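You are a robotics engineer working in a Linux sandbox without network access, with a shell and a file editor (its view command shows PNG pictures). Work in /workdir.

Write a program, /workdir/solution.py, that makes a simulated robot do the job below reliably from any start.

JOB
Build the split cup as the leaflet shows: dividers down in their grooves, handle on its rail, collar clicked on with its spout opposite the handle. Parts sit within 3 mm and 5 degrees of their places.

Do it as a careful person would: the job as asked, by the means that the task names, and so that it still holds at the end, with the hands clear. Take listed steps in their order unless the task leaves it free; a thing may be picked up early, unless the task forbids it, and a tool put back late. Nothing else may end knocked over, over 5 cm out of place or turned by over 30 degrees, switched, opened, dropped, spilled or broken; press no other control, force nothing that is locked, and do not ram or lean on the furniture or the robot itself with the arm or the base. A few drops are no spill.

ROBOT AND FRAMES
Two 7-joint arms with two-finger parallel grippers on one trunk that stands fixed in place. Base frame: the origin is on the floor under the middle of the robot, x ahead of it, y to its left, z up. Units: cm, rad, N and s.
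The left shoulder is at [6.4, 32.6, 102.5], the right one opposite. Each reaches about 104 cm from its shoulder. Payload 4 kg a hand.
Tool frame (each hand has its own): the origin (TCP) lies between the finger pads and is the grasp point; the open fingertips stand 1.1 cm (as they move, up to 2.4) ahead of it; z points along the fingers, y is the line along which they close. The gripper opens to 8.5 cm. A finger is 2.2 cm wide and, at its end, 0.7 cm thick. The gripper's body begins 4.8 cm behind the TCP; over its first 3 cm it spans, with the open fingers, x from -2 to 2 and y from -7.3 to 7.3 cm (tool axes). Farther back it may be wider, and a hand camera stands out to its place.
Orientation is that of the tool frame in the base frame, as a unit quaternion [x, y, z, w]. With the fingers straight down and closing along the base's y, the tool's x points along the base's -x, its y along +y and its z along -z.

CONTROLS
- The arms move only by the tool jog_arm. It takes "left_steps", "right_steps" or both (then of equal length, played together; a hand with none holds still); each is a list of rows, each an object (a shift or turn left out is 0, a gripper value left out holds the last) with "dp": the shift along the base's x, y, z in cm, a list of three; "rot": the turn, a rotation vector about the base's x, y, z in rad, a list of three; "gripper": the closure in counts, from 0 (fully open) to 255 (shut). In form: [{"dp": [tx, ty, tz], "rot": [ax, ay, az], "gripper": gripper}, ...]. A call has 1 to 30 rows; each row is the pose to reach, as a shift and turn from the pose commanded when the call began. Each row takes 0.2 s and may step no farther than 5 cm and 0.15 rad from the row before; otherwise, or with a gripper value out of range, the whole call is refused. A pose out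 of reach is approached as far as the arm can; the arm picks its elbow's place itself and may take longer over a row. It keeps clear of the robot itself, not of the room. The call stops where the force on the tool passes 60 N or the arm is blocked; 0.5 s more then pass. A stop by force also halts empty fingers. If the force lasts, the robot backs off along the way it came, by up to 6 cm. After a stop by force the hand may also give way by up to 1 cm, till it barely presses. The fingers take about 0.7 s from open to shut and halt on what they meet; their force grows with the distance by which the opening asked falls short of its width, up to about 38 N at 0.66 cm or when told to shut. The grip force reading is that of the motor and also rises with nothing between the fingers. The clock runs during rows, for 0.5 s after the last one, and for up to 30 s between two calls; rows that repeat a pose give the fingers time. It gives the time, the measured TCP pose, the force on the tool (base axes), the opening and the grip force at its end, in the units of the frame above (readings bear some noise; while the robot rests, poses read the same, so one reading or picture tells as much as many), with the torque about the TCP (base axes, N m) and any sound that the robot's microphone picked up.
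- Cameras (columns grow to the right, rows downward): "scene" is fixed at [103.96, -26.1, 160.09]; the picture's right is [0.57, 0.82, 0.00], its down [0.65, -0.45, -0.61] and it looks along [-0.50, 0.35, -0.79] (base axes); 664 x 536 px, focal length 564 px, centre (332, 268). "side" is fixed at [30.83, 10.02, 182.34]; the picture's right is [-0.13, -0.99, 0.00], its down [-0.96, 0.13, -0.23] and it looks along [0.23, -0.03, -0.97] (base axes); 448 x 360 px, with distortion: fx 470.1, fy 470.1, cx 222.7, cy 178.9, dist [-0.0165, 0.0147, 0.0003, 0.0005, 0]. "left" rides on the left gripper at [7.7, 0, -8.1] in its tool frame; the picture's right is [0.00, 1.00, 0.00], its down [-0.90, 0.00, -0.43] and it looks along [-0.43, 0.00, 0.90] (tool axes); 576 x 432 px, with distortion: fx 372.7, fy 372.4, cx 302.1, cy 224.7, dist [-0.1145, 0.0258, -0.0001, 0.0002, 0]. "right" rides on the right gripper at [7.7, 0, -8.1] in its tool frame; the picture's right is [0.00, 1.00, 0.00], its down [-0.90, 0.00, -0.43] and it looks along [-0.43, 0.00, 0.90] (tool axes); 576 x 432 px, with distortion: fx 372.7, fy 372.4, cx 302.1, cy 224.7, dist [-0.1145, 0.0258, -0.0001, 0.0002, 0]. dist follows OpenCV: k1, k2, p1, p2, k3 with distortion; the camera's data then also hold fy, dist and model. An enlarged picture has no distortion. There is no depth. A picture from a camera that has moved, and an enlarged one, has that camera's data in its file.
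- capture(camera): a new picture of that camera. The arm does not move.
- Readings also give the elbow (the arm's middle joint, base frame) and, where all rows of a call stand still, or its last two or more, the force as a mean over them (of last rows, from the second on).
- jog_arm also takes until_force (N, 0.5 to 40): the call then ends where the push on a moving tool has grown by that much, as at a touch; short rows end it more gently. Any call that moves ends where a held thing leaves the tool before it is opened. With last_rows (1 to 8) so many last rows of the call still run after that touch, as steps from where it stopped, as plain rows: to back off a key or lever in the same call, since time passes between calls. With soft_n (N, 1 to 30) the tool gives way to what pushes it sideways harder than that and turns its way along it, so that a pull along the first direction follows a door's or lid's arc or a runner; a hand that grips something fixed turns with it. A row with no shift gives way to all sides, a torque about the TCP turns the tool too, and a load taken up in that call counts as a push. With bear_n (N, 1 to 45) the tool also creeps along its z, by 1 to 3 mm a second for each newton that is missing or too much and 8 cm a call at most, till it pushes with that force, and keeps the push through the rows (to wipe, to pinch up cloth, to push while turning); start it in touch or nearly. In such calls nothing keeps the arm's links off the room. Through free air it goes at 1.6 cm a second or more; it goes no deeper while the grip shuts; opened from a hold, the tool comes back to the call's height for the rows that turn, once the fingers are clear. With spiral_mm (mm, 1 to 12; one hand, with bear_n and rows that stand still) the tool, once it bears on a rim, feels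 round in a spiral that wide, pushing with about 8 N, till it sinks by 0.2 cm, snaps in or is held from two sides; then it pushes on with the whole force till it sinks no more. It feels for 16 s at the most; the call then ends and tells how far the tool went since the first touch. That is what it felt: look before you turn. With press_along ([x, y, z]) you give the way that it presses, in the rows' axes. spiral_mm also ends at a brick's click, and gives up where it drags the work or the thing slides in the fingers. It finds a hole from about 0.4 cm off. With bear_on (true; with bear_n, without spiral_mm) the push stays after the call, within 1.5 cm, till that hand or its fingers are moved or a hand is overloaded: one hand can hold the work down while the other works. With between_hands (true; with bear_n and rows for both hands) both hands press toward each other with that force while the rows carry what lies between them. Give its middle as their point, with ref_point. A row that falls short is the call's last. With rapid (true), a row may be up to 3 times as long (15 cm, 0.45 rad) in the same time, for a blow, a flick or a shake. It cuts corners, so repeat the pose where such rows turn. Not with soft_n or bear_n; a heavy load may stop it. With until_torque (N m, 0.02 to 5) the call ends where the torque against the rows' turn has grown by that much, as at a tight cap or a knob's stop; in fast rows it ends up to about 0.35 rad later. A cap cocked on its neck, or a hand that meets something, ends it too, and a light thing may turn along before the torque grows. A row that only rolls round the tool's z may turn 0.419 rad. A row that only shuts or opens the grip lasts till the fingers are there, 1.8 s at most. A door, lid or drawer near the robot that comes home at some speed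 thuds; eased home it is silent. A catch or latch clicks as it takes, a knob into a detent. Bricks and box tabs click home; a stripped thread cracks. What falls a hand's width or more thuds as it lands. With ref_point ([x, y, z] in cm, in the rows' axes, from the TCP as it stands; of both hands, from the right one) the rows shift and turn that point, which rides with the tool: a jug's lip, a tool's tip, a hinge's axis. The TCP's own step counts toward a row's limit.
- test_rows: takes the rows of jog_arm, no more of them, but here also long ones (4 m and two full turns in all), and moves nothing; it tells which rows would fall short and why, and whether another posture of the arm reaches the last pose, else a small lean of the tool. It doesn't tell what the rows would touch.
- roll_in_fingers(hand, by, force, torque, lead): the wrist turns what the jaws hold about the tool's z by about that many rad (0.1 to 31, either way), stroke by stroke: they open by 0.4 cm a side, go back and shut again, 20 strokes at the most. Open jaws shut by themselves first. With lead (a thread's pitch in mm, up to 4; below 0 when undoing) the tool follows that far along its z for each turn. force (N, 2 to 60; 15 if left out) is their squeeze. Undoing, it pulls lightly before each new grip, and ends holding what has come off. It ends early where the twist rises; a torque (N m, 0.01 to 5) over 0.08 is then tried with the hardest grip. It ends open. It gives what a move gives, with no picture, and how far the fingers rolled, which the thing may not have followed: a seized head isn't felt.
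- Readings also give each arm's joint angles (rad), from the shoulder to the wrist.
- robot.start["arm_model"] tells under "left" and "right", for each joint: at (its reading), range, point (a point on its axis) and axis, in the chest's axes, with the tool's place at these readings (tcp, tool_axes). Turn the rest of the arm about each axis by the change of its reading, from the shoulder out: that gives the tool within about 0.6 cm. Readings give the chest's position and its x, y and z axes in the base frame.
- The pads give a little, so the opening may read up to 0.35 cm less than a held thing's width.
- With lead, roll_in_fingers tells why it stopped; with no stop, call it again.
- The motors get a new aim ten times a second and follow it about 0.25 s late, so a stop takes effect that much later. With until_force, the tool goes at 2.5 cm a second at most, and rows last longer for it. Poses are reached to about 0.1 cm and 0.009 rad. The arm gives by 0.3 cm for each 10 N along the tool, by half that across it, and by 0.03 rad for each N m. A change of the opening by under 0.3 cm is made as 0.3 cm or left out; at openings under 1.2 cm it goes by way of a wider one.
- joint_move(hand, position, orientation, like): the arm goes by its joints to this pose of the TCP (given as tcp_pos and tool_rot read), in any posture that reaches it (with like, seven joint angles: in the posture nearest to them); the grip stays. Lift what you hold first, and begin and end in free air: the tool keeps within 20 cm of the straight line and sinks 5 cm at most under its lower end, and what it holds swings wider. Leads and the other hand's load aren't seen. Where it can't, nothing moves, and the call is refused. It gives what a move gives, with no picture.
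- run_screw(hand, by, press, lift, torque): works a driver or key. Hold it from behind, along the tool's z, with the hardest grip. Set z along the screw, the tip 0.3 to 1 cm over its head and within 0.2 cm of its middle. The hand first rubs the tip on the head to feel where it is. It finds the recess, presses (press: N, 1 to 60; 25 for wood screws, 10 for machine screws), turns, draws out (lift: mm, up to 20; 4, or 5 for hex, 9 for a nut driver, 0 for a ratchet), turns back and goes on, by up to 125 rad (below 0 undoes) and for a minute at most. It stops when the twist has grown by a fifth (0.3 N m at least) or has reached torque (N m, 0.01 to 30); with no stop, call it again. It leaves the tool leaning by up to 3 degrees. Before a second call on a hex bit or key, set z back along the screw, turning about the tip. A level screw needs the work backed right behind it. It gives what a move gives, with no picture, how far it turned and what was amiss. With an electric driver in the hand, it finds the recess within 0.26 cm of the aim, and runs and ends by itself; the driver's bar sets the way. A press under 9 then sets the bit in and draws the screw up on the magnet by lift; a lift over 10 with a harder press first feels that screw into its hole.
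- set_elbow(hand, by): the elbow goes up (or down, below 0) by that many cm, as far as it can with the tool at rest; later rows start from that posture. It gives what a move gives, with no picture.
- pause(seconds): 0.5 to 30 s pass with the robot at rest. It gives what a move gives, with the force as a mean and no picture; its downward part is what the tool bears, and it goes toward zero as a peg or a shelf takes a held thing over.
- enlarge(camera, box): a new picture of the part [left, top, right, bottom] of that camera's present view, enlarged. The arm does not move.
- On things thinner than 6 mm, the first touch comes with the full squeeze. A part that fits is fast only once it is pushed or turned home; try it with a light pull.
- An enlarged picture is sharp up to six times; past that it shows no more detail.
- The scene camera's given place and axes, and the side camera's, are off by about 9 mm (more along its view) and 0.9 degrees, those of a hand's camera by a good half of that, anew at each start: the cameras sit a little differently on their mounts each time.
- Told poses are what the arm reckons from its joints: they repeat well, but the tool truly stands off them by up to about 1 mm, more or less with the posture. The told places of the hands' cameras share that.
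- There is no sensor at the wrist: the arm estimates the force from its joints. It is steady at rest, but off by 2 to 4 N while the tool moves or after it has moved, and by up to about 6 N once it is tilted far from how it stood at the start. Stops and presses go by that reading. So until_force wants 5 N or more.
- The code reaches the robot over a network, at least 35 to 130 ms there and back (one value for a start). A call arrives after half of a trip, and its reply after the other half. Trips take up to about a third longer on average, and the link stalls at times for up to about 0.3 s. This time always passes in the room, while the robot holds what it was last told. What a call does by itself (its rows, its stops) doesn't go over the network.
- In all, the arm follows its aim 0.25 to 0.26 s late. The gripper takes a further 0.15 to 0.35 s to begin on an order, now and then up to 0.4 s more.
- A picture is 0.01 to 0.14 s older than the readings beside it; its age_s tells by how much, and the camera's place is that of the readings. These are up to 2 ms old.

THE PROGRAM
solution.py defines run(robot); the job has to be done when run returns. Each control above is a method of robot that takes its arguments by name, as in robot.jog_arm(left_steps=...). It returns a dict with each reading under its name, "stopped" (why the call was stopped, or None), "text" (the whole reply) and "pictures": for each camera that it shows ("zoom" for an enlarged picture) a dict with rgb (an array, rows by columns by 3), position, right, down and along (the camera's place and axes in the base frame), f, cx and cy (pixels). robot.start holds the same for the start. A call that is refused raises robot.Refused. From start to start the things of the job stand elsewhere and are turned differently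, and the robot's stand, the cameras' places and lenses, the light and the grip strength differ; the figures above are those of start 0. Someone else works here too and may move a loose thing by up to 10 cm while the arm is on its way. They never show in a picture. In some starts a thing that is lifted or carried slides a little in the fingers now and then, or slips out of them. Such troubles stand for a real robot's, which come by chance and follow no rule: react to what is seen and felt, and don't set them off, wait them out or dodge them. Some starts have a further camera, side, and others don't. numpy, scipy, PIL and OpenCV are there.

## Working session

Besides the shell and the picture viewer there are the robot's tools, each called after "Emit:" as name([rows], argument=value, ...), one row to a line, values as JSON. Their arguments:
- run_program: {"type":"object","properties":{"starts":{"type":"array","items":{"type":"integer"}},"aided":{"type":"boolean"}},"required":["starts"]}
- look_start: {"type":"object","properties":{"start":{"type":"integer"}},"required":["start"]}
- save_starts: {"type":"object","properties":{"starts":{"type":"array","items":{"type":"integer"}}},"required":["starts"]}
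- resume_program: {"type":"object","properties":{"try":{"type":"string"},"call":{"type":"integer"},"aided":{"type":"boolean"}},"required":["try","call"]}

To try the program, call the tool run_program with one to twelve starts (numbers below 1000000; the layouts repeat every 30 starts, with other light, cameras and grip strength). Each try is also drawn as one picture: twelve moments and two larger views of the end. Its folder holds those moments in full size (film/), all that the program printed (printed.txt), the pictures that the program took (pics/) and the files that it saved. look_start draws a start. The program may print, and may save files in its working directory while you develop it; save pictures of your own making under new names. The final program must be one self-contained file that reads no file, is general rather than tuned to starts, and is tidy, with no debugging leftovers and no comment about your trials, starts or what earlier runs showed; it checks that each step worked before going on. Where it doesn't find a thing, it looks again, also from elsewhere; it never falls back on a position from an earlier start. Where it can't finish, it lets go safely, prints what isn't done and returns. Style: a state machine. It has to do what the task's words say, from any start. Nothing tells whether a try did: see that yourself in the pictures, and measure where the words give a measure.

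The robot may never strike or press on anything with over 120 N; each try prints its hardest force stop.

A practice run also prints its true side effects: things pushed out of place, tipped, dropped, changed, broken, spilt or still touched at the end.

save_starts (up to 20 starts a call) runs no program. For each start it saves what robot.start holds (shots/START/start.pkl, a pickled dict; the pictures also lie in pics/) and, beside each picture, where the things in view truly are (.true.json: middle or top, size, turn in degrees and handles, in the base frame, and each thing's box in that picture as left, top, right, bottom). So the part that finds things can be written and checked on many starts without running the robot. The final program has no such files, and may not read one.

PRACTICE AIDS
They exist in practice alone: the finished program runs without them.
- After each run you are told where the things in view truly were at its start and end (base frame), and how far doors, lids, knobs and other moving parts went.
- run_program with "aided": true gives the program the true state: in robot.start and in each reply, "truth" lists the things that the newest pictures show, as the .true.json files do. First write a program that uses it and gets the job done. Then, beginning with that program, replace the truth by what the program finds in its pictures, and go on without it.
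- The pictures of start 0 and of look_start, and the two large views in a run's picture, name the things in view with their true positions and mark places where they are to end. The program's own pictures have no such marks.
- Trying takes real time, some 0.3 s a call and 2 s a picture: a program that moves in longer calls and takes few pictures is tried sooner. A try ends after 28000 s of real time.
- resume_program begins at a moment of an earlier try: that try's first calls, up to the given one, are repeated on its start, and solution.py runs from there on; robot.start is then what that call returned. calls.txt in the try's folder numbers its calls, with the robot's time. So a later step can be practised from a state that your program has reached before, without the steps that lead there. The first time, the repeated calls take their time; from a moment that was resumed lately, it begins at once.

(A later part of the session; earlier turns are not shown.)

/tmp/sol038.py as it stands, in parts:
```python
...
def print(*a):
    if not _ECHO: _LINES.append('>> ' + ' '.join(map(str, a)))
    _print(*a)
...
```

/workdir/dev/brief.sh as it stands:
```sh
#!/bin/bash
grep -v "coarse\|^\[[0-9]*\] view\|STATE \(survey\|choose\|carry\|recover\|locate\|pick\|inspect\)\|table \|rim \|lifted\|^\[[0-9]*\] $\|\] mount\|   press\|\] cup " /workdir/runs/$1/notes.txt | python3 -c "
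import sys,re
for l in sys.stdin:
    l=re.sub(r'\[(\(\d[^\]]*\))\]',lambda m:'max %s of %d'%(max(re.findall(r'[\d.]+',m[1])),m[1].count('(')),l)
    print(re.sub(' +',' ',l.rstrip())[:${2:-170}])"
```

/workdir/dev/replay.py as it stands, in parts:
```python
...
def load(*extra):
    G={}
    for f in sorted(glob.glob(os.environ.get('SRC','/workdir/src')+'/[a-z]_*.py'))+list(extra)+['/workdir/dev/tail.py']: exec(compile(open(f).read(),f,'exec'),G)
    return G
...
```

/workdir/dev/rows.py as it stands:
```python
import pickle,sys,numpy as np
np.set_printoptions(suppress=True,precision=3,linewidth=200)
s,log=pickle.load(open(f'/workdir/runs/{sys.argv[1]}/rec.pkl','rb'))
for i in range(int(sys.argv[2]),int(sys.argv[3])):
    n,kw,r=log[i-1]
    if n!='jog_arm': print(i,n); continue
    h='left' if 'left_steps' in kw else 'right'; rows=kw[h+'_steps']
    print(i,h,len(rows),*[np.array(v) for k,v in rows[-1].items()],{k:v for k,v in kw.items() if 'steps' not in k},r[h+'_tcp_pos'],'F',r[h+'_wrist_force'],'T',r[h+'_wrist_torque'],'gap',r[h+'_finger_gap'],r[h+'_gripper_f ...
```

Emit:
run_program(starts=[101,14,8,12,2,15,16,17,18,19,20,22], aided=true)

```text
start 101: the program ran to its end; ended at 1402 s after 869 calls; force stops 0; side effects: none; picture: runs/047_start101/film.png
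truly, at the start (base frame, cm): white split cup middle [66.0, 9.1, 80.2], turned 59.0 degrees; narrow pink divider middle [60.9, 39.5, 82.2], turned -88.0 degrees; wide teal divider middle [61.2, 27.9, 82.2], turned -88.0 degrees; wide teal divider middle [69.4, 39.7, 82.2], turned -88.0 degrees; narrow pink divider middle [69.7, 28.1, 82.2], turned -88.0 degrees; purple cup handle middle [62.4, -7.6, 79.4], turned -15.0 degrees; grey spout collar middle [67.8, -23.4, 78.2], turned -32.0 degrees; divider stand middle [65.0, 33.8, 77.6], turned -88.0 degrees; cup parts board middle [67.2, -15.5, 76.4], turned -90.0 degrees
truly, at the end (base frame, cm): white split cup middle [65.3, 4.2, 80.2], turned -120.0 degrees; narrow pink divider middle [67.9, 3.4, 81.7], turned -120.0 degrees; wide teal divider middle [66.4, 4.3, 81.7], turned -120.0 degrees; wide teal divider middle [64.8, 5.2, 81.7], turned -120.0 degrees; narrow pink divider middle [63.4, 6.1, 81.7], turned -120.0 degrees; purple cup handle middle [62.2, -1.1, 79.9], turned -120.0 degrees; grey spout collar middle [66.1, 5.5, 84.6], turned -120.0 degrees; divider stand middle [63.9, 42.7, 77.6], turned -93.0 degrees
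truly, parts that move: kitchen scale tare button slides from 0 (shut) to 2 (open) mm: -0 at the start, -0 to -0 on the way, -0 at the end
setback in insert: the teal divider did not go down
setback in align: the teal divider is not seen in the fingers
setback in recover: the teal divider has slipped out of the fingers
setback in hand_over: the left arm did not get to [65. 29. 83.]
setback in align: the teal divider has slipped out of the fingers
setback in align: the pink divider has slipped out of the fingers
setback in locate: the pink divider is not where it was
the split cup is built
cpu 262

start 14: the program ran to its end; ended at 1394 s after 901 calls; force stops 0; side effects: none; picture: runs/047_start14/film.png
truly, at the start (base frame, cm): white split cup middle [59.3, 9.0, 80.2], turned -62.0 degrees; narrow pink divider middle [52.2, 38.8, 82.2], turned -89.0 degrees; wide teal divider middle [52.5, 27.2, 82.2], turned -89.0 degrees; wide teal divider middle [60.7, 39.0, 82.2], turned -89.0 degrees; narrow pink divider middle [61.0, 27.4, 82.2], turned -89.0 degrees; purple cup handle middle [60.4, -13.6, 79.4], turned 140.0 degrees; grey spout collar middle [50.8, -25.7, 77.9], turned 88.0 degrees; cup parts board middle [55.8, -13.0, 76.4], turned -90.0 degrees; divider stand middle [56.4, 33.1, 77.6], turned -89.0 degrees; split cup leaflet middle [77.5, 7.0, 89.5], turned -90.0 degrees
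truly, at the end (base frame, cm): white split cup middle [53.7, 5.1, 80.2], turned -113.0 degrees; narrow pink divider middle [56.3, 4.7, 81.7], turned -113.0 degrees; wide teal divider middle [54.7, 5.2, 81.7], turned -113.0 degrees; wide teal divider middle [53.1, 6.1, 81.7], turned -113.0 degrees; narrow pink divider middle [51.6, 6.7, 81.7], turned -113.0 degrees; purple cup handle middle [51.2, -0.5, 79.9], turned -113.0 degrees; grey spout collar middle [54.3, 6.5, 84.6], turned -115.0 degrees; divider stand middle [46.6, 27.0, 77.6], turned -113.0 degrees
truly, parts that move: kitchen scale tare button slides from 0 (shut) to 2 (open) mm: -0 at the start, -0 to -0 on the way, -0 at the end
setback in align: the pink divider has slipped out of the fingers
setback in approach: the right arm did not get to [54. 20. 83.]
setback in approach: the right arm did not get to [51. 18. 83.]
setback in pick: the fingers did not close on the pink divider
setback in pick: the fingers met something on their way to the pink divider
setback in approach: the left arm did not get to [48. 25. 83.]
the split cup is built
cpu 260

start 8: the program ran to its end; ended at 844 s after 550 calls; force stops 0; side effects: none; picture: runs/047_start8/film.png
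truly, at the start (base frame, cm): white split cup middle [68.2, 10.7, 80.2], turned 1.0 degrees; narrow pink divider middle [61.8, 37.5, 82.2], turned -92.0 degrees; wide teal divider middle [61.4, 25.9, 82.2], turned -92.0 degrees; wide teal divider middle [70.2, 37.3, 82.2], turned -92.0 degrees; narrow pink divider middle [69.9, 25.7, 82.2], turned -92.0 degrees; purple cup handle middle [65.9, -5.1, 79.4], turned 86.0 degrees; grey spout collar middle [67.1, -26.6, 78.2], turned -149.0 degrees; divider stand middle [65.6, 31.6, 77.6], turned -92.0 degrees
truly, at the end (base frame, cm): white split cup middle [62.6, 12.0, 80.2], turned -102.0 degrees; narrow pink divider middle [65.2, 12.0, 81.7], turned -102.0 degrees; wide teal divider middle [63.6, 12.4, 81.7], turned -102.0 degrees; wide teal divider middle [61.8, 12.9, 81.7], turned -102.0 degrees; narrow pink divider middle [60.1, 13.1, 81.7], turned -102.0 degrees; purple cup handle middle [61.3, 6.0, 79.9], turned -101.0 degrees; grey spout collar middle [62.8, 13.5, 84.6], turned -100.0 degrees
truly, parts that move: kitchen scale tare button slides from 0 (shut) to 2 (open) mm: -0 at the start, -0 to -0 on the way, -0 at the end; spinner switch turns from -12 (shut) to 12 (open) degrees: -12 at the start, -12 to -12 on the way, -12 at the end
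setback in align: the teal divider has slipped out of the fingers
setback in align: the cup has been moved
the split cup is built
cpu 130

start 12: the program ran to its end; ended at 776 s after 487 calls; force stops 0; side effects: none; picture: runs/047_start12/film.png
truly, at the start (base frame, cm): white split cup middle [68.8, -1.3, 80.2], turned 142.0 degrees; narrow pink divider middle [61.6, 29.7, 82.2], turned -85.0 degrees; wide teal divider middle [62.5, 18.1, 82.2], turned -85.0 degrees; wide teal divider middle [70.1, 30.4, 82.2], turned -85.0 degrees; narrow pink divider middle [71.0, 18.8, 82.2], turned -85.0 degrees; purple cup handle middle [69.9, -43.1, 77.0], turned 8.0 degrees; grey spout collar middle [69.9, -28.8, 78.2], turned 177.0 degrees; cup parts board middle [66.7, -25.2, 76.4], turned -91.0 degrees
truly, at the end (base frame, cm): white split cup middle [64.2, -0.2, 80.2], turned -116.0 degrees; narrow pink divider middle [66.9, -0.7, 81.7], turned -115.0 degrees; wide teal divider middle [65.3, 0.0, 81.7], turned -116.0 degrees; wide teal divider middle [63.7, 0.8, 81.7], turned -116.0 degrees; narrow pink divider middle [62.1, 1.4, 81.7], turned -116.0 degrees; purple cup handle middle [61.6, -5.7, 79.9], turned -116.0 degrees; grey spout collar middle [64.9, 1.2, 84.6], turned -118.0 degrees
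truly, parts that move: kitchen scale tare button slides from 0 (shut) to 2 (open) mm: -0 at the start, -0 to -0 on the way, -0 at the end; spinner switch turns from -12 (shut) to 12 (open) degrees: -12 at the start, -12 to -12 on the way, -12 at the end
setback in align: the pink divider has slipped out of the fingers
the split cup is built
cpu 123

start 2: the program ran to its end; ended at 741 s after 463 calls; force stops 0; side effects: none; picture: runs/047_start2/film.png
truly, at the start (base frame, cm): white split cup middle [71.4, 17.1, 80.2], turned -87.0 degrees; narrow pink divider middle [61.6, 47.2, 82.2], turned -87.0 degrees; wide teal divider middle [62.3, 35.6, 82.2], turned -87.0 degrees; wide teal divider middle [70.1, 47.7, 82.2], turned -87.0 degrees; narrow pink divider middle [70.8, 36.1, 82.2], turned -87.0 degrees; purple cup handle middle [58.2, 4.8, 79.4], turned -134.0 degrees; grey spout collar middle [69.5, -14.0, 78.2], turned -88.0 degrees; divider stand middle [65.9, 41.6, 77.6], turned -87.0 degrees
truly, at the end (base frame, cm): white split cup middle [65.0, 16.5, 80.2], turned -117.0 degrees; narrow pink divider middle [67.5, 15.8, 81.7], turned -117.0 degrees; wide teal divider middle [66.0, 16.5, 81.7], turned -117.0 degrees; wide teal divider middle [64.4, 17.3, 81.7], turned -117.0 degrees; narrow pink divider middle [62.9, 18.2, 81.7], turned -117.0 degrees; purple cup handle middle [62.2, 10.9, 79.9], turned -117.0 degrees; grey spout collar middle [65.7, 17.8, 84.6], turned -118.0 degrees; divider stand middle [65.8, 41.5, 77.6], turned -86.0 degrees
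truly, parts that move: kitchen scale tare button slides from 0 (shut) to 2 (open) mm: -0 at the start, -0 to -0 on the way, -0 at the end
setback in align: the pink divider has slipped out of the fingers
the split cup is built
cpu 115

start 15: the program ran to its end; ended at 724 s after 485 calls; force stops 0; side effects: none; picture: runs/047_start15/film.png
truly, at the start (base frame, cm): white split cup middle [63.7, 15.8, 80.2], turned 9.0 degrees; narrow pink divider middle [57.8, 46.5, 82.2], turned -94.0 degrees; wide teal divider middle [56.9, 34.9, 82.2], turned -94.0 degrees; wide teal divider middle [66.2, 45.9, 82.2], turned -94.0 degrees; narrow pink divider middle [65.4, 34.3, 82.2], turned -94.0 degrees; purple cup handle middle [53.8, 4.1, 79.4], turned -53.0 degrees; grey spout collar middle [59.3, -13.9, 78.2], turned -54.0 degrees; cup parts board middle [61.9, -6.2, 76.4], turned -91.0 degrees; divider stand middle [61.3, 40.5, 77.6], turned -94.0 degrees
truly, at the end (base frame, cm): white split cup middle [59.2, 16.3, 80.2], turned -114.0 degrees; narrow pink divider middle [61.8, 15.8, 81.7], turned -114.0 degrees; wide teal divider middle [60.2, 16.4, 81.7], turned -114.0 degrees; wide teal divider middle [58.6, 17.3, 81.7], turned -114.0 degrees; narrow pink divider middle [57.1, 17.8, 81.7], turned -114.0 degrees; purple cup handle middle [56.7, 10.6, 79.9], turned -114.0 degrees; grey spout collar middle [59.8, 17.7, 84.6], turned -113.0 degrees; divider stand middle [61.4, 40.5, 77.6], turned -94.0 degrees
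setback in align: the teal divider has slipped out of the fingers
setback in pick: the handle has slipped out of the fingers
the split cup is built
cpu 131

start 16: the program ran to its end; ended at 690 s after 464 calls; force stops 0; side effects: none; picture: runs/047_start16/film.png
truly, at the start (base frame, cm): white split cup middle [62.4, 3.2, 80.2], turned -54.0 degrees; narrow pink divider middle [57.3, 31.0, 82.2], turned -95.0 degrees; wide teal divider middle [56.3, 19.4, 82.2], turned -95.0 degrees; wide teal divider middle [65.7, 30.3, 82.2], turned -95.0 degrees; narrow pink divider middle [64.7, 18.7, 82.2], turned -95.0 degrees; purple cup handle middle [66.7, -12.5, 79.4], turned 171.0 degrees; grey spout collar middle [58.9, -33.1, 78.1], turned 63.0 degrees; cup parts board middle [62.2, -20.5, 76.4], turned -90.0 degrees; divider stand middle [60.7, 24.9, 77.6], turned -95.0 degrees
truly, at the end (base frame, cm): white split cup middle [59.5, -0.2, 80.2], turned -113.0 degrees; narrow pink divider middle [62.1, -0.7, 81.7], turned -113.0 degrees; wide teal divider middle [60.6, -0.1, 81.7], turned -113.0 degrees; wide teal divider middle [58.9, 0.8, 81.7], turned -113.0 degrees; narrow pink divider middle [57.3, 1.3, 81.7], turned -113.0 degrees; purple cup handle middle [57.1, -5.9, 79.9], turned -113.0 degrees; grey spout collar middle [60.1, 1.2, 84.6], turned -111.0 degrees
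truly, parts that move: kitchen scale tare button slides from 0 (shut) to 2 (open) mm: -0 at the start, -0 to -0 on the way, -0 at the end
setback in align: the pink divider has slipped out of the fingers
the split cup is built
cpu 110

start 17: the program ran to its end; ended at 1145 s after 762 calls; force stops 0; side effects: none; picture: runs/047_start17/film.png
truly, at the start (base frame, cm): white split cup middle [68.9, 8.4, 80.2], turned 139.0 degrees; narrow pink divider middle [62.3, 38.9, 82.2], turned -91.0 degrees; wide teal divider middle [62.2, 27.3, 82.2], turned -91.0 degrees; wide teal divider middle [70.8, 38.8, 82.2], turned -91.0 degrees; narrow pink divider middle [70.7, 27.2, 82.2], turned -91.0 degrees; purple cup handle middle [63.2, -13.6, 79.4], turned -157.0 degrees; grey spout collar middle [60.5, -24.1, 78.2], turned 169.0 degrees; cup parts board middle [65.8, -17.0, 76.4], turned -90.0 degrees; divider stand middle [66.3, 33.1, 77.6], turned -91.0 degrees
truly, at the end (base frame, cm): white split cup middle [66.2, 0.5, 80.2], turned -117.0 degrees; narrow pink divider middle [68.8, -0.2, 81.7], turned -117.0 degrees; wide teal divider middle [65.7, 1.4, 81.7], turned -117.0 degrees; wide teal divider middle [67.3, 0.6, 81.7], turned 63.0 degrees; narrow pink divider middle [64.2, 2.1, 81.7], turned -117.0 degrees; purple cup handle middle [63.5, -5.1, 79.9], turned -116.0 degrees; grey spout collar middle [66.9, 1.8, 84.6], turned -117.0 degrees
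truly, parts that move: kitchen scale tare button slides from 0 (shut) to 2 (open) mm: -0 at the start, -0 to -0 on the way, -0 at the end
setback in align: the teal divider has slipped out of the fingers
setback in align: the teal divider has slipped out of the fingers
setback in align: the pink divider has slipped out of the fingers
setback in align: the cup has been moved
setback in align: the handle has slipped out of the fingers
the split cup is built
cpu 193

start 18: the program ran to its end; ended at 622 s after 425 calls; force stops 0; side effects: none; picture: runs/047_start18/film.png
truly, at the start (base frame, cm): white split cup middle [56.4, -3.3, 80.2], turned 145.0 degrees; narrow pink divider middle [51.5, 26.2, 82.2], turned -84.0 degrees; wide teal divider middle [52.7, 14.7, 82.2], turned -84.0 degrees; wide teal divider middle [60.0, 27.1, 82.2], turned -84.0 degrees; narrow pink divider middle [61.2, 15.6, 82.2], turned -84.0 degrees; purple cup handle middle [49.2, -28.9, 79.4], turned 26.0 degrees; grey spout collar middle [64.9, -31.3, 78.2], turned -1.0 degrees; cup parts board middle [57.2, -25.5, 76.4], turned -90.0 degrees; divider stand middle [56.1, 20.9, 77.6], turned -84.0 degrees; split cup leaflet middle [77.5, -3.0, 89.5], turned -90.0 degrees
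truly, at the end (base frame, cm): white split cup middle [55.1, -1.9, 80.2], turned -114.0 degrees; narrow pink divider middle [57.7, -2.5, 81.7], turned -114.0 degrees; wide teal divider middle [56.2, -1.8, 81.7], turned -114.0 degrees; wide teal divider middle [54.5, -1.0, 81.7], turned -114.0 degrees; narrow pink divider middle [52.9, -0.4, 81.7], turned -114.0 degrees; purple cup handle middle [52.6, -7.5, 79.9], turned -114.0 degrees; grey spout collar middle [55.8, -0.5, 84.6], turned -116.0 degrees; cup parts board middle [57.2, -25.5, 76.4], turned -90.0 degrees; divider stand middle [56.1, 20.9, 77.6], turned -84.0 degrees
truly, parts that move: kitchen scale tare button slides from 0 (shut) to 2 (open) mm: -0 at the start, -0 to -0 on the way, -0 at the end
setback in align: the teal divider has slipped out of the fingers
the split cup is built
cpu 105

start 19: the program ran to its end; ended at 946 s after 596 calls; force stops 0; side effects: none; picture: runs/047_start19/film.png
truly, at the start (base frame, cm): white split cup middle [62.8, 3.4, 80.2], turned -82.0 degrees; narrow pink divider middle [56.5, 31.3, 82.2], turned -87.0 degrees; wide teal divider middle [57.1, 19.7, 82.2], turned -87.0 degrees; wide teal divider middle [65.0, 31.7, 82.2], turned -87.0 degrees; narrow pink divider middle [65.6, 20.1, 82.2], turned -87.0 degrees; purple cup handle middle [69.3, -4.6, 77.0], turned -34.0 degrees; grey spout collar middle [65.4, -32.2, 78.0], turned -45.0 degrees; cup parts board middle [60.5, -19.5, 76.4], turned -92.0 degrees
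truly, at the end (base frame, cm): white split cup middle [57.0, 1.4, 80.2], turned -114.0 degrees; narrow pink divider middle [59.6, 1.0, 81.7], turned -114.0 degrees; wide teal divider middle [58.1, 1.6, 81.7], turned 66.0 degrees; wide teal divider middle [56.4, 2.4, 81.7], turned -114.0 degrees; narrow pink divider middle [54.9, 2.9, 81.7], turned 66.0 degrees; purple cup handle middle [54.5, -4.2, 79.9], turned -114.0 degrees; grey spout collar middle [57.7, 2.8, 84.6], turned -115.0 degrees; divider stand middle [61.2, 26.2, 77.6], turned -87.0 degrees
truly, parts that move: kitchen scale tare button slides from 0 (shut) to 2 (open) mm: -0 at the start, -0 to -0 on the way, -0 at the end; spinner switch turns from -12 (shut) to 12 (open) degrees: -12 at the start, -12 to -12 on the way, -12 at the end
setback in align: the teal divider has slipped out of the fingers
setback in align: the pink divider has slipped out of the fingers
setback in pick: the pink divider has slipped out of the fingers
the split cup is built
cpu 178

start 20: the program ran to its end; ended at 1083 s after 704 calls; force stops 0; side effects: none; picture: runs/047_start20/film.png
truly, at the start (base frame, cm): white split cup middle [60.9, 8.4, 80.2], turned -179.0 degrees; narrow pink divider middle [56.2, 38.1, 82.2], turned -88.0 degrees; wide teal divider middle [56.7, 26.5, 82.2], turned -88.0 degrees; wide teal divider middle [64.7, 38.5, 82.2], turned -88.0 degrees; narrow pink divider middle [65.2, 26.9, 82.2], turned -88.0 degrees; purple cup handle middle [53.9, -6.7, 79.4], turned 146.0 degrees; grey spout collar middle [55.9, -25.8, 78.0], turned 107.0 degrees; divider stand middle [60.5, 32.5, 77.6], turned -88.0 degrees; cup parts board middle [62.2, -15.5,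 76.4], turned -90.0 degrees
truly, at the end (base frame, cm): white split cup middle [60.2, 4.2, 80.2], turned -114.0 degrees; narrow pink divider middle [59.0, 27.8, 79.0], turned -94.0 degrees; wide teal divider middle [61.2, 4.3, 81.7], turned -114.0 degrees; wide teal divider middle [59.6, 5.1, 81.7], turned -114.0 degrees; narrow pink divider middle [65.3, 26.9, 82.2], turned -88.0 degrees; purple cup handle middle [53.9, -6.7, 79.4], turned 146.0 degrees; grey spout collar middle [55.9, -25.8, 78.0], turned 107.0 degrees; divider stand middle [60.6, 32.5, 77.6], turned -88.0 degrees
setback in align: the pink divider has slipped out of the fingers
setback in align: no clear way for the right arm to [63.  4. 98.]
setback in align: no clear way for the right arm to [63.  4. 98.]
setback in align: no clear way for the right arm to [63.  4. 98.]
setback in survey: no clear way for the left arm to [ 43.   3. 113.]
setback in align: no clear way for the right arm to [63.  4. 98.]
setback in align: no clear way for the right arm to [63.  4. 98.]
setback in survey: no clear way for the left arm to [ 43.   3. 113.]
setback in align: no clear way for the right arm to [63.  4. 98.]
setback in align: no clear way for the right arm to [63.  4. 98.]
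setback in survey: no clear way for the left arm to [ 43.   3. 113.]
setback in align: no clear way for the right arm to [63.  4. 98.]
setback in align: no clear way for the right arm to [63.  4. 98.]
setback in survey: no clear way for the left arm to [ 43.   3. 113.]
setback in survey: no clear way for the left arm to [ 47.  -3. 115.]
setback in align: no clear way for the right arm to [63.  4. 98.]
setback in survey: no clear way for the left arm to [ 43.   3. 113.]
setback in survey: no clear way for the left arm to [ 47.  -3. 115.]
setback in align: no clear way for the right arm to [63.  4. 98.]
setback in survey: no clear way for the left arm to [ 43.   3. 113.]
setback in survey: no clear way for the left arm to [ 47.  -3. 115.]
setback in align: no clear way for the right arm to [63.  4. 98.]
setback in survey: no clear way for the left arm to [ 43.   3. 113.]
setback in align: no clear way for the right arm to [63.  4. 98.]
setback in align: no clear way for the right arm to [63.  4. 98.]
setback in survey: no clear way for the left arm to [ 43.   3. 113.]
setback in align: no clear way for the right arm to [63.  4. 98.]
setback in align: no clear way for the right arm to [63.  4. 98.]
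setback in survey: no clear way for the left arm to [ 43.   3. 113.]
not done: pink divider not in place, pink divider not in place, handle not in place, collar not in place, collar not clicked on
cpu 296

start 22: the program ran to its end; ended at 614 s after 453 calls; force stops 0; side effects: none; picture: runs/047_start22/film.png
truly, at the start (base frame, cm): white split cup middle [67.8, 17.1, 80.2], turned -27.0 degrees; narrow pink divider middle [62.8, 45.3, 82.2], turned -89.0 degrees; wide teal divider middle [63.0, 33.7, 82.2], turned -89.0 degrees; wide teal divider middle [71.3, 45.4, 82.2], turned -89.0 degrees; narrow pink divider middle [71.5, 33.8, 82.2], turned -89.0 degrees; purple cup handle middle [72.1, 2.0, 79.4], turned 35.0 degrees; grey spout collar middle [59.3, -4.7, 78.2], turned -84.0 degrees; divider stand middle [66.9, 39.5, 77.6], turned -89.0 degrees; cup parts board middle [67.2, -5.5, 76.4], turned -90.0 degrees
truly, at the end (base frame, cm): white split cup middle [65.3, 12.9, 80.2], turned -115.0 degrees; narrow pink divider middle [61.8, 37.8, 78.8], turned -8.0 degrees; wide teal divider middle [66.3, 13.0, 81.7], turned -115.0 degrees; wide teal divider middle [64.7, 13.8, 81.7], turned -115.0 degrees; narrow pink divider middle [71.4, 33.6, 82.2], turned -89.0 degrees; purple cup handle middle [72.1, 2.0, 79.4], turned 35.0 degrees; grey spout collar middle [59.3, -4.7, 78.2], turned -84.0 degrees; divider stand middle [66.7, 39.5, 77.6], turned -89.0 degrees
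setback in align: the pink divider has slipped out of the fingers
setback in approach: the pink divider has been moved
setback in align: joint_move was refused: it found no way there; nothing moved
setback in recover: joint_move was refused: it found no way there; nothing moved
setback in recover: joint_move was refused: it found no way there; nothing moved
setback in survey: joint_move was refused: it found no way there; nothing moved
setback in survey: joint_move was refused: it found no way there; nothing moved
setback in survey: joint_move was refused: it found no way there; nothing moved
setback in survey: joint_move was refused: it found no way there; nothing moved
setback in survey: joint_move was refused: it found no way there; nothing moved
setback in survey: joint_move was refused: it found no way there; nothing moved
setback in survey: joint_move was refused: it found no way there; nothing moved
setback in survey: joint_move was refused: it found no way there; nothing moved
setback in survey: joint_move was refused: it found no way there; nothing moved
setback in survey: joint_move was refused: it found no way there; nothing moved
setback in survey: joint_move was refused: it found no way there; nothing moved
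setback in survey: joint_move was refused: it found no way there; nothing moved
setback in survey: joint_move was refused: it found no way there; nothing moved
setback in survey: joint_move was refused: it found no way there; nothing moved
setback in survey: joint_move was refused: it found no way there; nothing moved
setback in survey: joint_move was refused: it found no way there; nothing moved
setback in survey: joint_move was refused: it found no way there; nothing moved
setback in survey: joint_move was refused: it found no way there; nothing moved
setback in survey: joint_move was refused: it found no way there; nothing moved
setback in survey: joint_move was refused: it found no way there; nothing moved
setback in survey: joint_move was refused: it found no way there; nothing moved
setback in survey: joint_move was refused: it found no way there; nothing moved
setback in survey: joint_move was refused: it found no way there; nothing moved
not done: pink divider not in place, pink divider not in place, handle not in place, collar not in place, collar not clicked on
cpu 132
```

```bash
cd /workdir; cat > dev/stand.py <<'E'
import pickle,sys,math
for run in sys.argv[1:]:
    s,log=pickle.load(open(f'/workdir/runs/{run}/rec.pkl','rb')); last={}; seen={}
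    for i,(n,k,r) in enumerate(log):
        if isinstance(r,dict):
            for t in r.get('truth') or []:
                if 'stand' in t['name'] or 'parts board' in t['name']:
                    l=last.get(t['name'])
                    if l and (math.dist(l[0],t['centre'])>.5 or abs(l[1]-t['yaw'])>2): print(run,t['name'],seen[t['name']],'->',i+1,l,t['centre'],t['yaw']); l=None
                    if not l: last[t['name']]=(t['centre'],t['yaw'])
                    seen[t['name']]=i+1
E
python3 dev/stand.py $(ls runs | grep 047_); dev/brief.sh 047_start20 230 | awk -F'[][]' '$2>215' | grep -v "route None\|stopped in row" | head -42
```

```text
047_start101 divider stand 140 -> 141 ([65.0, 33.8, 77.6], -88.0) [62.8, 44.0, 77.6] -91.0
047_start101 divider stand 584 -> 585 ([62.8, 44.0, 77.6], -91.0) [63.9, 42.8, 77.6] -93.0
047_start14 divider stand 247 -> 248 ([56.4, 33.1, 77.6], -89.0) [55.0, 28.4, 77.6] -97.0
047_start14 divider stand 263 -> 264 ([55.0, 28.4, 77.6], -97.0) [54.4, 28.6, 77.6] -97.0
047_start14 divider stand 264 -> 265 ([54.4, 28.6, 77.6], -97.0) [53.4, 28.3, 77.6] -96.0
047_start14 divider stand 318 -> 319 ([53.4, 28.3, 77.6], -96.0) [52.5, 23.3, 77.6] -109.0
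047_start14 divider stand 336 -> 337 ([52.5, 23.3, 77.6], -109.0) [50.4, 23.5, 77.6] -107.0
047_start14 divider stand 458 -> 459 ([50.4, 23.5, 77.6], -107.0) [49.9, 23.7, 77.6] -108.0
047_start14 divider stand 496 -> 497 ([49.9, 23.7, 77.6], -108.0) [49.7, 24.3, 77.6] -109.0
047_start14 divider stand 608 -> 609 ([49.7, 24.3, 77.6], -109.0) [48.0, 25.9, 77.6] -115.0
047_start14 divider stand 623 -> 624 ([48.0, 25.9, 77.6], -115.0) [46.9, 27.3, 77.6] -113.0
047_start14 divider stand 624 -> 625 ([46.9, 27.3, 77.6], -113.0) [46.3, 27.1, 77.6] -114.0
047_start19 divider stand 168 -> 169 ([60.8, 25.7, 77.6], -87.0) [61.2, 26.2, 77.6] -87.0
[235] loose pink divider 0.4 [71.48 -5.79 82.5 ] yaw -69.8 tilt 60.8 <off [ 2.16 -34.79 2.88] 18.2 true tilt 0>
[235] inspect 1.0 [60.51 4.73 76. ] yaw -114.3 tilt 0.0
[235] check pink divider 0.0 t [0. 0. 0.] r [ 0. -0. -0.] <off [ -2.34 -23.24 -0.5 ] -26.4 true tilt 0>
[241] loose pink divider 1.0 [64.11 27.42 77.07] yaw -93.7 tilt 70.3 <off [ 0.04 0.12 -0.04] 0.3 true tilt 70>
[241] STATE approach pink divider t 356.8
[241] plan right 3.61 grasp t [ 0. 0.32 10.63] r [ 118.71 -118.71 16.68] 2.6 goal [62.86 3.66 76.4 ] yaw 65.6 tilt 0.0 align
[248] before grasp 0.45 t [0.05 0.01 0.03] r [ 0.01 0.02 -0.08] <off [ 0.01 0.07 -0.02] 0.2 true tilt 70>
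[251] gripped 2.61 31.7 [ 0.1 -0.3 -0.2] t [-0.08 -0. 0.01] r [-0.33 0.15 0.03]
[252] STATE align pink divider t 375.4
>> setback in align: no clear way for the right arm to [63. 4. 98.]
[253] untangle left [-0.63 0.05 -0.23 1.7 0.01 1.4 2.31]
[274] inspect 1.0 [60.52 4.72 76. ] yaw -114.4 tilt 0.0
[274] STATE align pink divider t 401.0
[274] untangle left [ 0.7 0.7 -0.1 1.05 0.33 1.39 1.57]
>> setback in align: no clear way for the right arm to [63. 4. 98.]
[298] inspect 1.0 [60.5 4.72 75.99] yaw -114.3 tilt 0.0
[298] STATE align pink divider t 439.0
[298] untangle left [ 0.66 0.7 -0.19 1.04 0.39 1.41 1.54]
>> setback in align: no clear way for the right arm to [63. 4. 98.]
[303] untangle left [-0.33 0.04 0.09 1.71 -0.01 1.4 2.34]
[309] untangle left [-0.33 0.04 0.09 1.71 0. 1.4 2.33]
[330] inspect 1.0 [60.5 4.69 75.99] yaw -114.3 tilt 0.0
[330] STATE align pink divider t 486.8
[330] untangle left [ 0.7 0.7 -0.1 1.04 0.34 1.4 1.57]
>> setback in align: no clear way for the right arm to [63. 4. 98.]
[355] inspect 1.0 [60.52 4.73 76.01] yaw -114.3 tilt 0.0
[355] STATE align pink divider t 526.6
[355] untangle left [ 0.66 0.7 -0.19 1.05 0.39 1.4 1.54]
>> setback in align: no clear way for the right arm to [63. 4. 98.]
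[360] untangle left [-0.34 0.04 0.08 1.71 -0.01 1.4 2.33]
[366] untangle left [-0.33 0.04 0.08 1.71 0. 1.4 2.34]
[387] inspect 1.0 [60.52 4.72 76.02] yaw -114.3 tilt 0.0
[387] STATE align pink divider t 577.4
[387] untangle left [ 0.7 0.7 -0.09 1.04 0.33 1.4 1.58]
>> setback in align: no clear way for the right arm to [63. 4. 98.]
[411] inspect 1.0 [60.53 4.72 76.01] yaw -114.2 tilt 0.0
[411] STATE align pink divider t 615.9
[411] untangle left [ 0.67 0.7 -0.17 1.04 0.37 1.4 1.55]
>> setback in align: no clear way for the right arm to [63. 4. 98.]
[416] untangle left [-0.33 0.04 0.09 1.71 -0.01 1.4 2.34]
[422] untangle left [-0.33 0.04 0.09 1.71 -0.01 1.39 2.34]
[443] inspect 1.0 [60.51 4.7 76. ] yaw -114.3 tilt 0.0
```

```bash
cd /workdir && dev/brief.sh 047_start22 230 | awk -F'[][]' '$2>215' | grep -v "route None\|stopped in row" | head -64
```

```text
[239] loose pink divider 0.53 [77.43 3.97 81.7 ] yaw -73.4 tilt 58.7 <off [ 1.86 -31.62 2.25] 15.6 true tilt 0>
[239] inspect 1.0 [65.49 13.42 75.82] yaw -114.9 tilt 0.0
[239] check pink divider 0.0 t [0. 0. 0.] r [ 0. 0. -0.] <off [ -3.55 -21.46 -0.68] -25.7 true tilt 0>
[245] loose pink divider 0.91 [65.35 36.62 76.84] yaw 166.8 tilt 90.6 <off [-0.05 -0.02 -0.21] -0.2 true tilt 90>
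[245] STATE approach pink divider t 344.5
[245] plan left 28.29 grasp t [-0. 1.99 3.8 ] r [ 76.58 76.58 -64.26] 6.2 goal [63.16 33.7 77.1 ] yaw 180.0 tilt 90.0 set_down
[251] before grasp 1.0 t [ 0. -0.02 -0.07] r [-0.26 0.17 -0.29] <off [-0.08 -0.08 -0.2 ] 0.0 true tilt 90>
[254] pinch t [ 0.01 -0.05 0.27] r [ 0.19 -0.19 0.08] 7.16 [ 0.3 -0.4 3. ]
[255] gripped 6.21 41.5 [1.5 0.9 5.7] t [ 0.02 -0.08 -0.06] r [0.23 0.14 0.01]
[256] STATE set_down pink divider t 365.7
[257] route [[12.1, 40.2, 7.6], [9.1, 37.5, 8.3]]
[259] set down t [ 0.02 2.15 -0.01] r [ 0.33 0.01 -0.18] 6.21
[267] loose pink divider 1.0 [63.2 33.74 79.18] yaw 179.5 tilt 90.1 <off [-0.05 0.04 -0.22] -0.5 true tilt 90>
[267] STATE approach pink divider t 377.6
[267] plan left 12.71 grasp t [-0. 1.99 3.2 ] r [ 61.86 61.86 -73.72] 6.2 goal [64.16 41.12 79.87] yaw 0.0 tilt 45.0 hand_over
[271] before grasp 1.0 t [ 0.04 0.02 -0.02] r [ 0.01 0.01 -0.03] <off [-0.09 0.02 -0.2 ] -0.5 true tilt 90>
[274] pinch t [-0.04 0.04 0.85] r [-0.01 0.2 -0.26] 7.25 [ 0.5 -0.9 0.9]
[275] gripped 6.21 40.9 [ 0.5 -0.9 1.4] t [-0.03 0.03 0.82] r [-0.01 0.2 -0.26]
[276] STATE hand_over pink divider t 390.4
[277] route [[9.0, 37.1, 9.5], [10.0, 39.6, 7.0]]
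[280] held 1.0 moved t [0.05 0.04 0.05] r [-0.23 0.07 0.69] to seat False <off [ 0.02 -0.13 -0.12] -0.4 true tilt 45> max 1.0 of 3
[280] STATE approach pink divider t 399.2
[280] plan right 5.16 grasp t [-0.41 0. 10.63] r [177.27 0. 31.26] 0.22 goal [67.85 12.34 76.22] yaw 65.3 tilt 0.0 align
[285] before grasp 0.0 t [ 0.01 0. -0. ] r [0. 0. 0.01] <off [ 0.03 -0.13 -0.12] -0.4 true tilt 45>
[291] route [[10.0, 39.6, 12.2], [9.0, 37.1, 9.5]]
[293] route [[9.0, 37.1, 9.5]]
[295] set down t [-0.01 0.05 0.04] r [-0.15 0.18 0.11] 6.21
[338] loose pink divider 0.14 [75.13 5.79 83.4 ] yaw -61.1 tilt 62.7 <off [ 0.05 -30.74 3.63] 27.9 true tilt 0>
[338] inspect 1.0 [65.5 13.45 75.82] yaw -114.7 tilt 0.0
[338] check pink divider 0.0 t [0. 0. 0.] r [-0. -0. 0.] <off [ -3.54 -21.24 -0.68] -25.7 true tilt 0>
[344] loose pink divider 1.0 [63.11 33.71 79.21] yaw 179.7 tilt 90.1 <off [-0.06 0.01 -0.21] -0.3 true tilt 90>
[344] STATE approach pink divider t 508.4
[344] plan left 14.31 grasp t [-0. 1.99 5.5 ] r [ 76.58 76.58 -64.26] 6.2 goal [65.05 40.92 79.87] yaw -25.0 tilt 45.0 hand_over
[348] before grasp 1.0 t [ 0.01 0.03 -0.05] r [-0.07 0.03 -0.08] <off [-0.08 -0.04 -0.17] -0.3 true tilt 90>
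[351] pinch t [0.02 0.09 0.87] r [-0.03 -0.09 0.01] 7.13 [1.1 0.6 0.9]
[352] gripped 6.21 41.0 [1. 0.6 1.5] t [0.02 0.09 0.86] r [-0.03 -0.09 0.01]
[353] STATE hand_over pink divider t 521.4
[354] route [[9.0, 39.0, 9.5], [10.0, 38.6, 9.5], [10.0, 38.6, 8.4], [10.0, 38.6, 8.4], [9.7, 38.2, 8.4]]
[360] held 1.0 moved t [0.13 0.01 0.02] r [-0.11 -0.11 0.87] to seat False <off [-0.02 -0.05 -0.19] 0.3 true tilt 45> max 1.0 of 3
[360] STATE approach pink divider t 529.8
[360] plan right 6.75 grasp t [-0.41 0. 10.63] r [ 0. 160. 0.] 0.22 goal [67.86 12.36 76.22] yaw 65.3 tilt 0.0 align
[365] before grasp 0.66 t [0.01 0.17 0. ] r [-0.03 -0. -0.03] <off [0.04 0.06 0.03] 0.2 true tilt 45>
[369] gripped 0.23 34.6 [0.8 3.9 3.4] t [-0.07 0.07 -0.01] r [-0.2 0.19 -0.08]
[371] STATE align pink divider t 547.1
[372] ! test_rows ['left hand would fall short: row 1 (row 1: joint 6 at its end (1 is at the shoulder); short by 0.3 cm and 0.017 rad; another posture of the arm reaches']
[373] ! test_rows ['left hand would fall short: row 1 (row 1: joint 6 at its end (1 is at the shoulder); short by 0.3 cm and 0.017 rad; another posture of the arm reaches']
[374] ! test_rows ['left hand would fall short: row 2, 3 (row 2: joint 6 at its end (1 is at the shoulder); short by 3.5 cm and 0.017 rad; another posture of the arm reac']
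[375] ! test_rows ['left hand would fall short: row 2 (row 2: joint 6 at its end (1 is at the shoulder); short by 3.5 cm and 0.017 rad; another posture of the arm reaches']
[376] ! test_rows ['left hand would fall short: row 1 (row 1: joint 6 at its end (1 is at the shoulder); short by 0.3 cm and 0.017 rad; another posture of the arm reaches']
[377] ! test_rows ['left hand would fall short: row 1 (row 1: joint 6 at its end (1 is at the shoulder); short by 0.3 cm and 0.017 rad; another posture of the arm reaches']
[378] route [[7.4, 34.3, 16.6]]
[379] untangle left [-0.36 1.19 -0.14 0.39 -0.35 1.97 -0.92]
[380] ! jog_arm ['left hand out of reach, approached as far as the arm can: row 9 (row 9: joint 6 at its end (1 is at the shoulder); short by 1.3 cm and 0.017 rad)']
[382] ! test_rows ['left hand would fall short: row 1, 2 (row 1: joint 6 at its end (1 is at the shoulder); short by 3.1 cm and 0.0 rad; another posture of the arm reache']
[383] ! test_rows ['left hand would fall short: row 1 (row 1: joint 6 at its end (1 is at the shoulder); short by 3.1 cm and 0.0 rad; another posture of the arm reaches t']
[384] ! test_rows ['left hand would fall short: row 1, 2 (row 1: joint 6 at its end (1 is at the shoulder); short by 3.1 cm and 0.0 rad; another posture of the arm reache']
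[385] ! test_rows ['left hand would fall short: row 1 (row 1: joint 6 at its end (1 is at the shoulder); short by 3.1 cm and 0.0 rad; another posture of the arm reaches t']
[385] untangle left [-0.45 1.03 -0.55 0.43 -0.08 2.05 -1.09]
[386] ! jog_arm ['left hand out of reach, approached as far as the arm can: row 1 (row 1: joint 6 at its end (1 is at the shoulder); short by 0.3 cm and 0.0 rad)']
[388] ! test_rows ['left hand would fall short: row 1, 2 (row 1: joint 6 at its end (1 is at the shoulder); short by 2.2 cm and 0.0 rad; another posture of the arm reache']
[389] ! test_rows ['left hand would fall short: row 1 (row 1: joint 6 at its end (1 is at the shoulder); short by 2.2 cm and 0.0 rad; another posture of the arm reaches t']
[390] ! test_rows ['left hand would fall short: row 1, 2 (row 1: joint 6 at its end (1 is at the shoulder); short by 2.2 cm and 0.0 rad; another posture of the arm reache']
[391] ! test_rows ['left hand would fall short: row 1 (row 1: joint 6 at its end (1 is at the shoulder); short by 2.2 cm and 0.0 rad; another posture of the arm reaches t']
[391] untangle left [-0.48 1.03 -0.71 0.44 0.04 2.05 -1.14]
```

```bash
cd /workdir && dev/brief.sh 047_start14 200 | awk -F'[][]' '$2>205 && $2<345' | grep -v "stopped in row" | uniq | grep -v "route None" | head -40; python3 dev/rows.py 047_start14 238 252 | cut -c1-230; dev/brief.sh 047_start101 200 | awk -F'[][]' '$2>85 && $2<260' | grep -v "route None" | head -50
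```

```text
[234] loose pink divider 0.22 [57.41 14.36 85.16] yaw -14.9 tilt 56.7 <off [ -5.12 -17.16 5.87] 73.1 true tilt 0>
[234] inspect 1.0 [53.85 6.01 75.87] yaw -114.9 tilt 0.0
[234] check pink divider 0.0 t [0. 0. 0.] r [-0. 0. 0.] <off [ -4.69 -22.49 -0.63] -26.9 true tilt 0>
[240] loose pink divider 0.91 [56.59 25.77 76.8 ] yaw 178.6 tilt 89.9 <off [ 0.02 0.07 -0.2 ] -0.4 true tilt 90>
[240] STATE approach pink divider t 350.8
[240] plan left 25.74 grasp t [0. 2.54 4. ] r [ 0. 127.28 -127.28] 2.0 goal [51.96 19.54 76.8 ] yaw 148.6 tilt 89.9 slide
[244] before grasp 0.95 t [0.11 0.01 0.02] r [-0.06 -0.02 -0.09] <off [-0.09 0.09 -0.18] -0.4 true tilt 90>
[245] STATE slide pink divider t 363.0
[247] touch t [ 0.06 -0.04 -0.23] r [-0.02 -0.04 0.33] [0.6 0.2 0. ]
[248] slid t [ 0.14 -0.21 -0.19] r [0.45 0.01 0.06] [2.2 0.6 5.4]
[256] loose pink divider 0.85 [53.8 19.66 76.84] yaw 168.1 tilt 90.0 <off [-0.01 0.05 -0.16] 0.1 true tilt 90>
[256] STATE approach pink divider t 378.7
[256] plan right 3.94 grasp t [0. 1.99 1.5 ] r [ 61.86 -61.86 73.72] 6.2 goal [54.89 22.73 79.82] yaw 180.0 tilt 45.0 hand_over
[303] loose pink divider 0.23 [51.12 9.29 86.13] yaw -8.4 tilt 13.7 <off [ -6.41 -14.36 9.08] 87.6 true tilt 2>
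[303] inspect 1.0 [53.87 6.04 75.85] yaw -114.9 tilt 0.0
[303] check pink divider 0.0 t [0. 0. 0.] r [0. 0. 0.] <off [ -1.27 -17.45 -0.65] -18.9 true tilt 2>
[309] loose pink divider 0.88 [52.65 19.67 76.75] yaw 170.1 tilt 89.9 <off [ 0.07 0.09 -0.24] 0.1 true tilt 90>
[309] STATE approach pink divider t 463.6
[309] plan left 25.47 grasp t [0. 2.54 2. ] r [ 0. 127.28 -127.28] 2.0 goal [48.16 13.82 76.75] yaw 140.1 tilt 89.9 slide
[315] before grasp 0.8 t [0.05 0.1 0. ] r [ 0.03 -0.01 0.07] <off [ 0.02 0.1 -0.14] 0.1 true tilt 90>
[316] STATE slide pink divider t 478.7
[318] touch t [-0.02 -0.01 -0.12] r [0.23 0.16 0.04] [ 1.2 -0.6 0.6]
[319] slid t [ 0.08 -0.26 -0.18] r [ 0.17 0.49 -0.16] [1.4 3.3 5.7]
[328] loose pink divider 0.84 [49.27 14.05 76.76] yaw 156.5 tilt 90.0 <off [ 0.09 0.11 -0.24] 0.5 true tilt 90>
[328] STATE approach pink divider t 497.2
[328] plan right 4.25 grasp t [0. 1.99 4.9 ] r [ 61.86 -61.86 73.72] 6.2 goal [51.83 16.79 79.82] yaw 180.0 tilt 45.0 hand_over
238 test_rows
239 left 6 [6.65  2.208 2.438] [-0.307  0.318  0.55 ] {} [55.66, 29.12, 92.74] F [-0.6, -1.1, 0.8] T [0.01, -0.13, 0.16] gap 8.51 0.2 350.8 []
240 enlarge
241 left 3 196 {} [55.64, 29.16, 92.77] F [1.0, -1.2, -0.1] T [0.07, 0.08, 0.16] gap 1.96 0.1 358.0 []
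242 test_rows
243 left 16 [ 1.017  0.636 -9.53 ] [-0.031 -0.019  2.07 ] {} [56.68, 29.82, 83.21] F [0.5, -0.4, -1.1] T [0.01, 0.0, 0.13] gap 1.96 0.0 362.0 []
244 enlarge
245 left 1 [-0.123  0.014  0.016] [ 0.001 -0.002 -0.   ] {} [56.58, 29.84, 83.25] F [-0.3, -1.8, 0.4] T [0.26, -0.17, 0.08] gap 1.96 0.1 363.0 []
246 left 4 [-0.013  0.009 -3.5  ] [-0.  0.  0.] {} [56.61, 29.83, 79.7] F [0.2, -0.7, 0.0] T [0.12, -0.04, 0.1] gap 1.96 0.1 364.4 []
247 left 9 [ 0.   0.  -1.3] [-0. -0.  0.] {'until_force': 6.0} [56.65, 29.82, 79.59] F [0.6, 0.2, 0.0] T [-0.03, 0.09, 0.07] gap 1.96 0.0 366.1 ['stopped in row 5 (left hand): the force on the tool changed by as much as was asked;
248 left 15 [-2.523 -6.872 -0.016] [-0.001  0.002 -0.523] {'bear_n': 7.0, 'press_along': [0, 0, -1]} [54.28, 23.06, 79.53] F [2.2, 0.6, 5.4] T [0.22, -0.01, 0.13] gap 1.96 0.0 369.8 []
249 left 3 [-0.003 -0.041  4.   ] [-0. -0.  0.] {} [54.11, 22.89, 83.13] F [1.2, -0.8, 1.1] T [0.07, 0.13, 0.03] gap 1.96 0.3 371.0 []
250 left 1 [0.167 0.129 0.4  ] [ 0.002 -0.007  0.002] {} [54.24, 23.06, 83.54] F [-0.1, -0.8, 0.5] T [0.12, -0.06, -0.01] gap 1.96 0.0 371.8 []
251 test_rows
[106] loose teal divider 0.87 [61.28 28.08 76.84] yaw 91.7 tilt 0.1 <off [ 0.07 0.18 -0.06] -0.3 true tilt 0>
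[106] STATE approach teal divider t 177.4
[106] plan left 1.48 grasp t [-0. 0. 10.7] r [ 0. 180. 0.] 0.22 goal [66.06 4.43 76.49] yaw 64.7 tilt 0.0 align
[110] before grasp 1.0 t [-0.04 0.03 0.01] r [ 0.01 0.01 -0. ] <off [ 0.04 0.14 -0.04] -0.3 true tilt 0>
[113] gripped 0.24 29.5 [ 1.9 -1. -1. ] t [ 0.04 -0.01 0.09] r [-0.1 -0.01 -0.06]
[114] STATE align teal divider t 189.1
[115] route [[6.9, 28.0, 16.7], [11.1, 28.0, 16.7], [14.3, 15.1, 16.7], [14.3, 15.1, 22.2], [11.7, 4.4, 22.2]]
[124] held 1.0 moved t [ 0.08 -0.03 0.19] r [-0.18 -0.14 -0.48] to seat t [-0.12 -0.13 11.23] r [-0.24 -0.24 -0.8 ] <off [0.15 0.12 0.05] 0.1 true tilt 0> max 1.0 of 3
[128] held 0.97 moved t [-0.07 0.01 0.03] r [-0. 0.11 -0.11] to seat t [-0.01 -0.04 8.51] r [ 0.07 -0.06 0.05] <off [0.14 0.14 0.04] -0.0 true tilt 0> max 0.97 of 3
[129] STATE insert teal divider t 206.0
[131] lower 6.8 (0, 0) t [ 0. -0.01 6.73] r [ 0.17 -0.12 -0.11] [-0.5 -0.3 -0.8] [ 0.04 -0.22 0.13]
[132] lower -0.3 (0, 0) t [-0.02 -0.07 1.94] r [ 0.17 -0.12 -0.11] [-1.2 -0.2 0.4] [ 0.18 -0.14 0.22]
[133] lower -0.3 (0, 0) t [-0.04 -0.2 1.94] r [-0.34 -0.07 -0.05] [-0.8 0. 0.8] [0.03 0.02 0.27]
[138] route [[11.8, 4.5, 20.0], [16.8, 10.8, 20.0], [16.8, 10.8, 16.5], [11.1, 28.0, 16.5], [6.9, 28.0, 16.5]]
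[154] route [[6.9, 28.0, 16.5], [6.9, 28.0, 20.0]]
[156] route [[6.9, 28.0, 21.7], [6.9, 28.0, 20.0]]
[168] inspect 0.86 [60.43 27.62 76.09] yaw -115.1 tilt 0.0
[168] STATE align teal divider t 253.8
[172] route [[6.9, 28.0, 20.0], [7.0, 27.7, 22.0]]
[174] ! jog_arm ['stopped in row 1 (left hand): the held thing left the tool; the commanded pose is now the measured one']
[178] held 0.16 moved t [ 0.53 -0. -0.49] r [ 0.07 -5.83 0.03] to seat t [ 0.34 -0.02 10.64] r [-0.31 -5.84 -1. ] <off [-3.32 -1.24 7.74] -49.0 true tilt 90> max 0.16 of 14
[182] route [[7.0, 27.7, 22.0], [6.9, 28.0, 20.0]]
[223] loose teal divider 0.98 [61.43 24.85 84.58] yaw 141.4 tilt 90.2 <off [ 0.04 0.19 -0.04] 0.4 true tilt 90>
[223] inspect 0.99 [60.47 27.73 75.99] yaw -87.1 tilt 0.0
[223] check teal divider 0.02 t [-0. 0.06 -0.01] r [-0. 0. 0.16] <off [-3.27 -1.02 -2.91] -47.6 true tilt 90>
[229] loose teal divider 1.0 [61.42 24.83 84.58] yaw 141.4 tilt 90.1 <off [ 0.03 0.17 -0.03] 0.4 true tilt 90>
[229] STATE approach teal divider t 341.7
[229] plan left 16.63 grasp t [-0. 1.54 3.72] r [ 76.58 76.58 -64.26] 8.0 goal [63.83 30.9 79.97] yaw 25.0 tilt 45.0 hand_over
[233] before grasp 1.0 t [-0. 0. -0.03] r [ 0. -0.01 0.01] <off [ 0.01 0.15 -0.02] 0.3 true tilt 90>
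[236] pinch t [-0.03 0.08 0.73] r [0.22 0.05 0.08] 8.52 [ 0.1 -1.4 -1.1]
[237] gripped 8.0 36.0 [ 0.1 -1.1 -0.5] t [-0.04 0.09 0.7 ] r [0.22 0.05 0.08]
[238] STATE hand_over teal divider t 357.6
[240] route [[9.3, 27.6, 14.4], [9.3, 27.6, 16.0], [10.4, 29.1, 16.0], [10.4, 29.1, 7.0]]
[246] route [[10.3, 29.2, 12.3], [11.1, 27.8, 12.3], [11.1, 27.8, 14.5], [9.2, 27.7, 14.5]]
[250] route [[9.2, 27.7, 14.5]]
[252] set down t [-0.08 0.36 0.13] r [0. 0.26 0.02] 8.0
```

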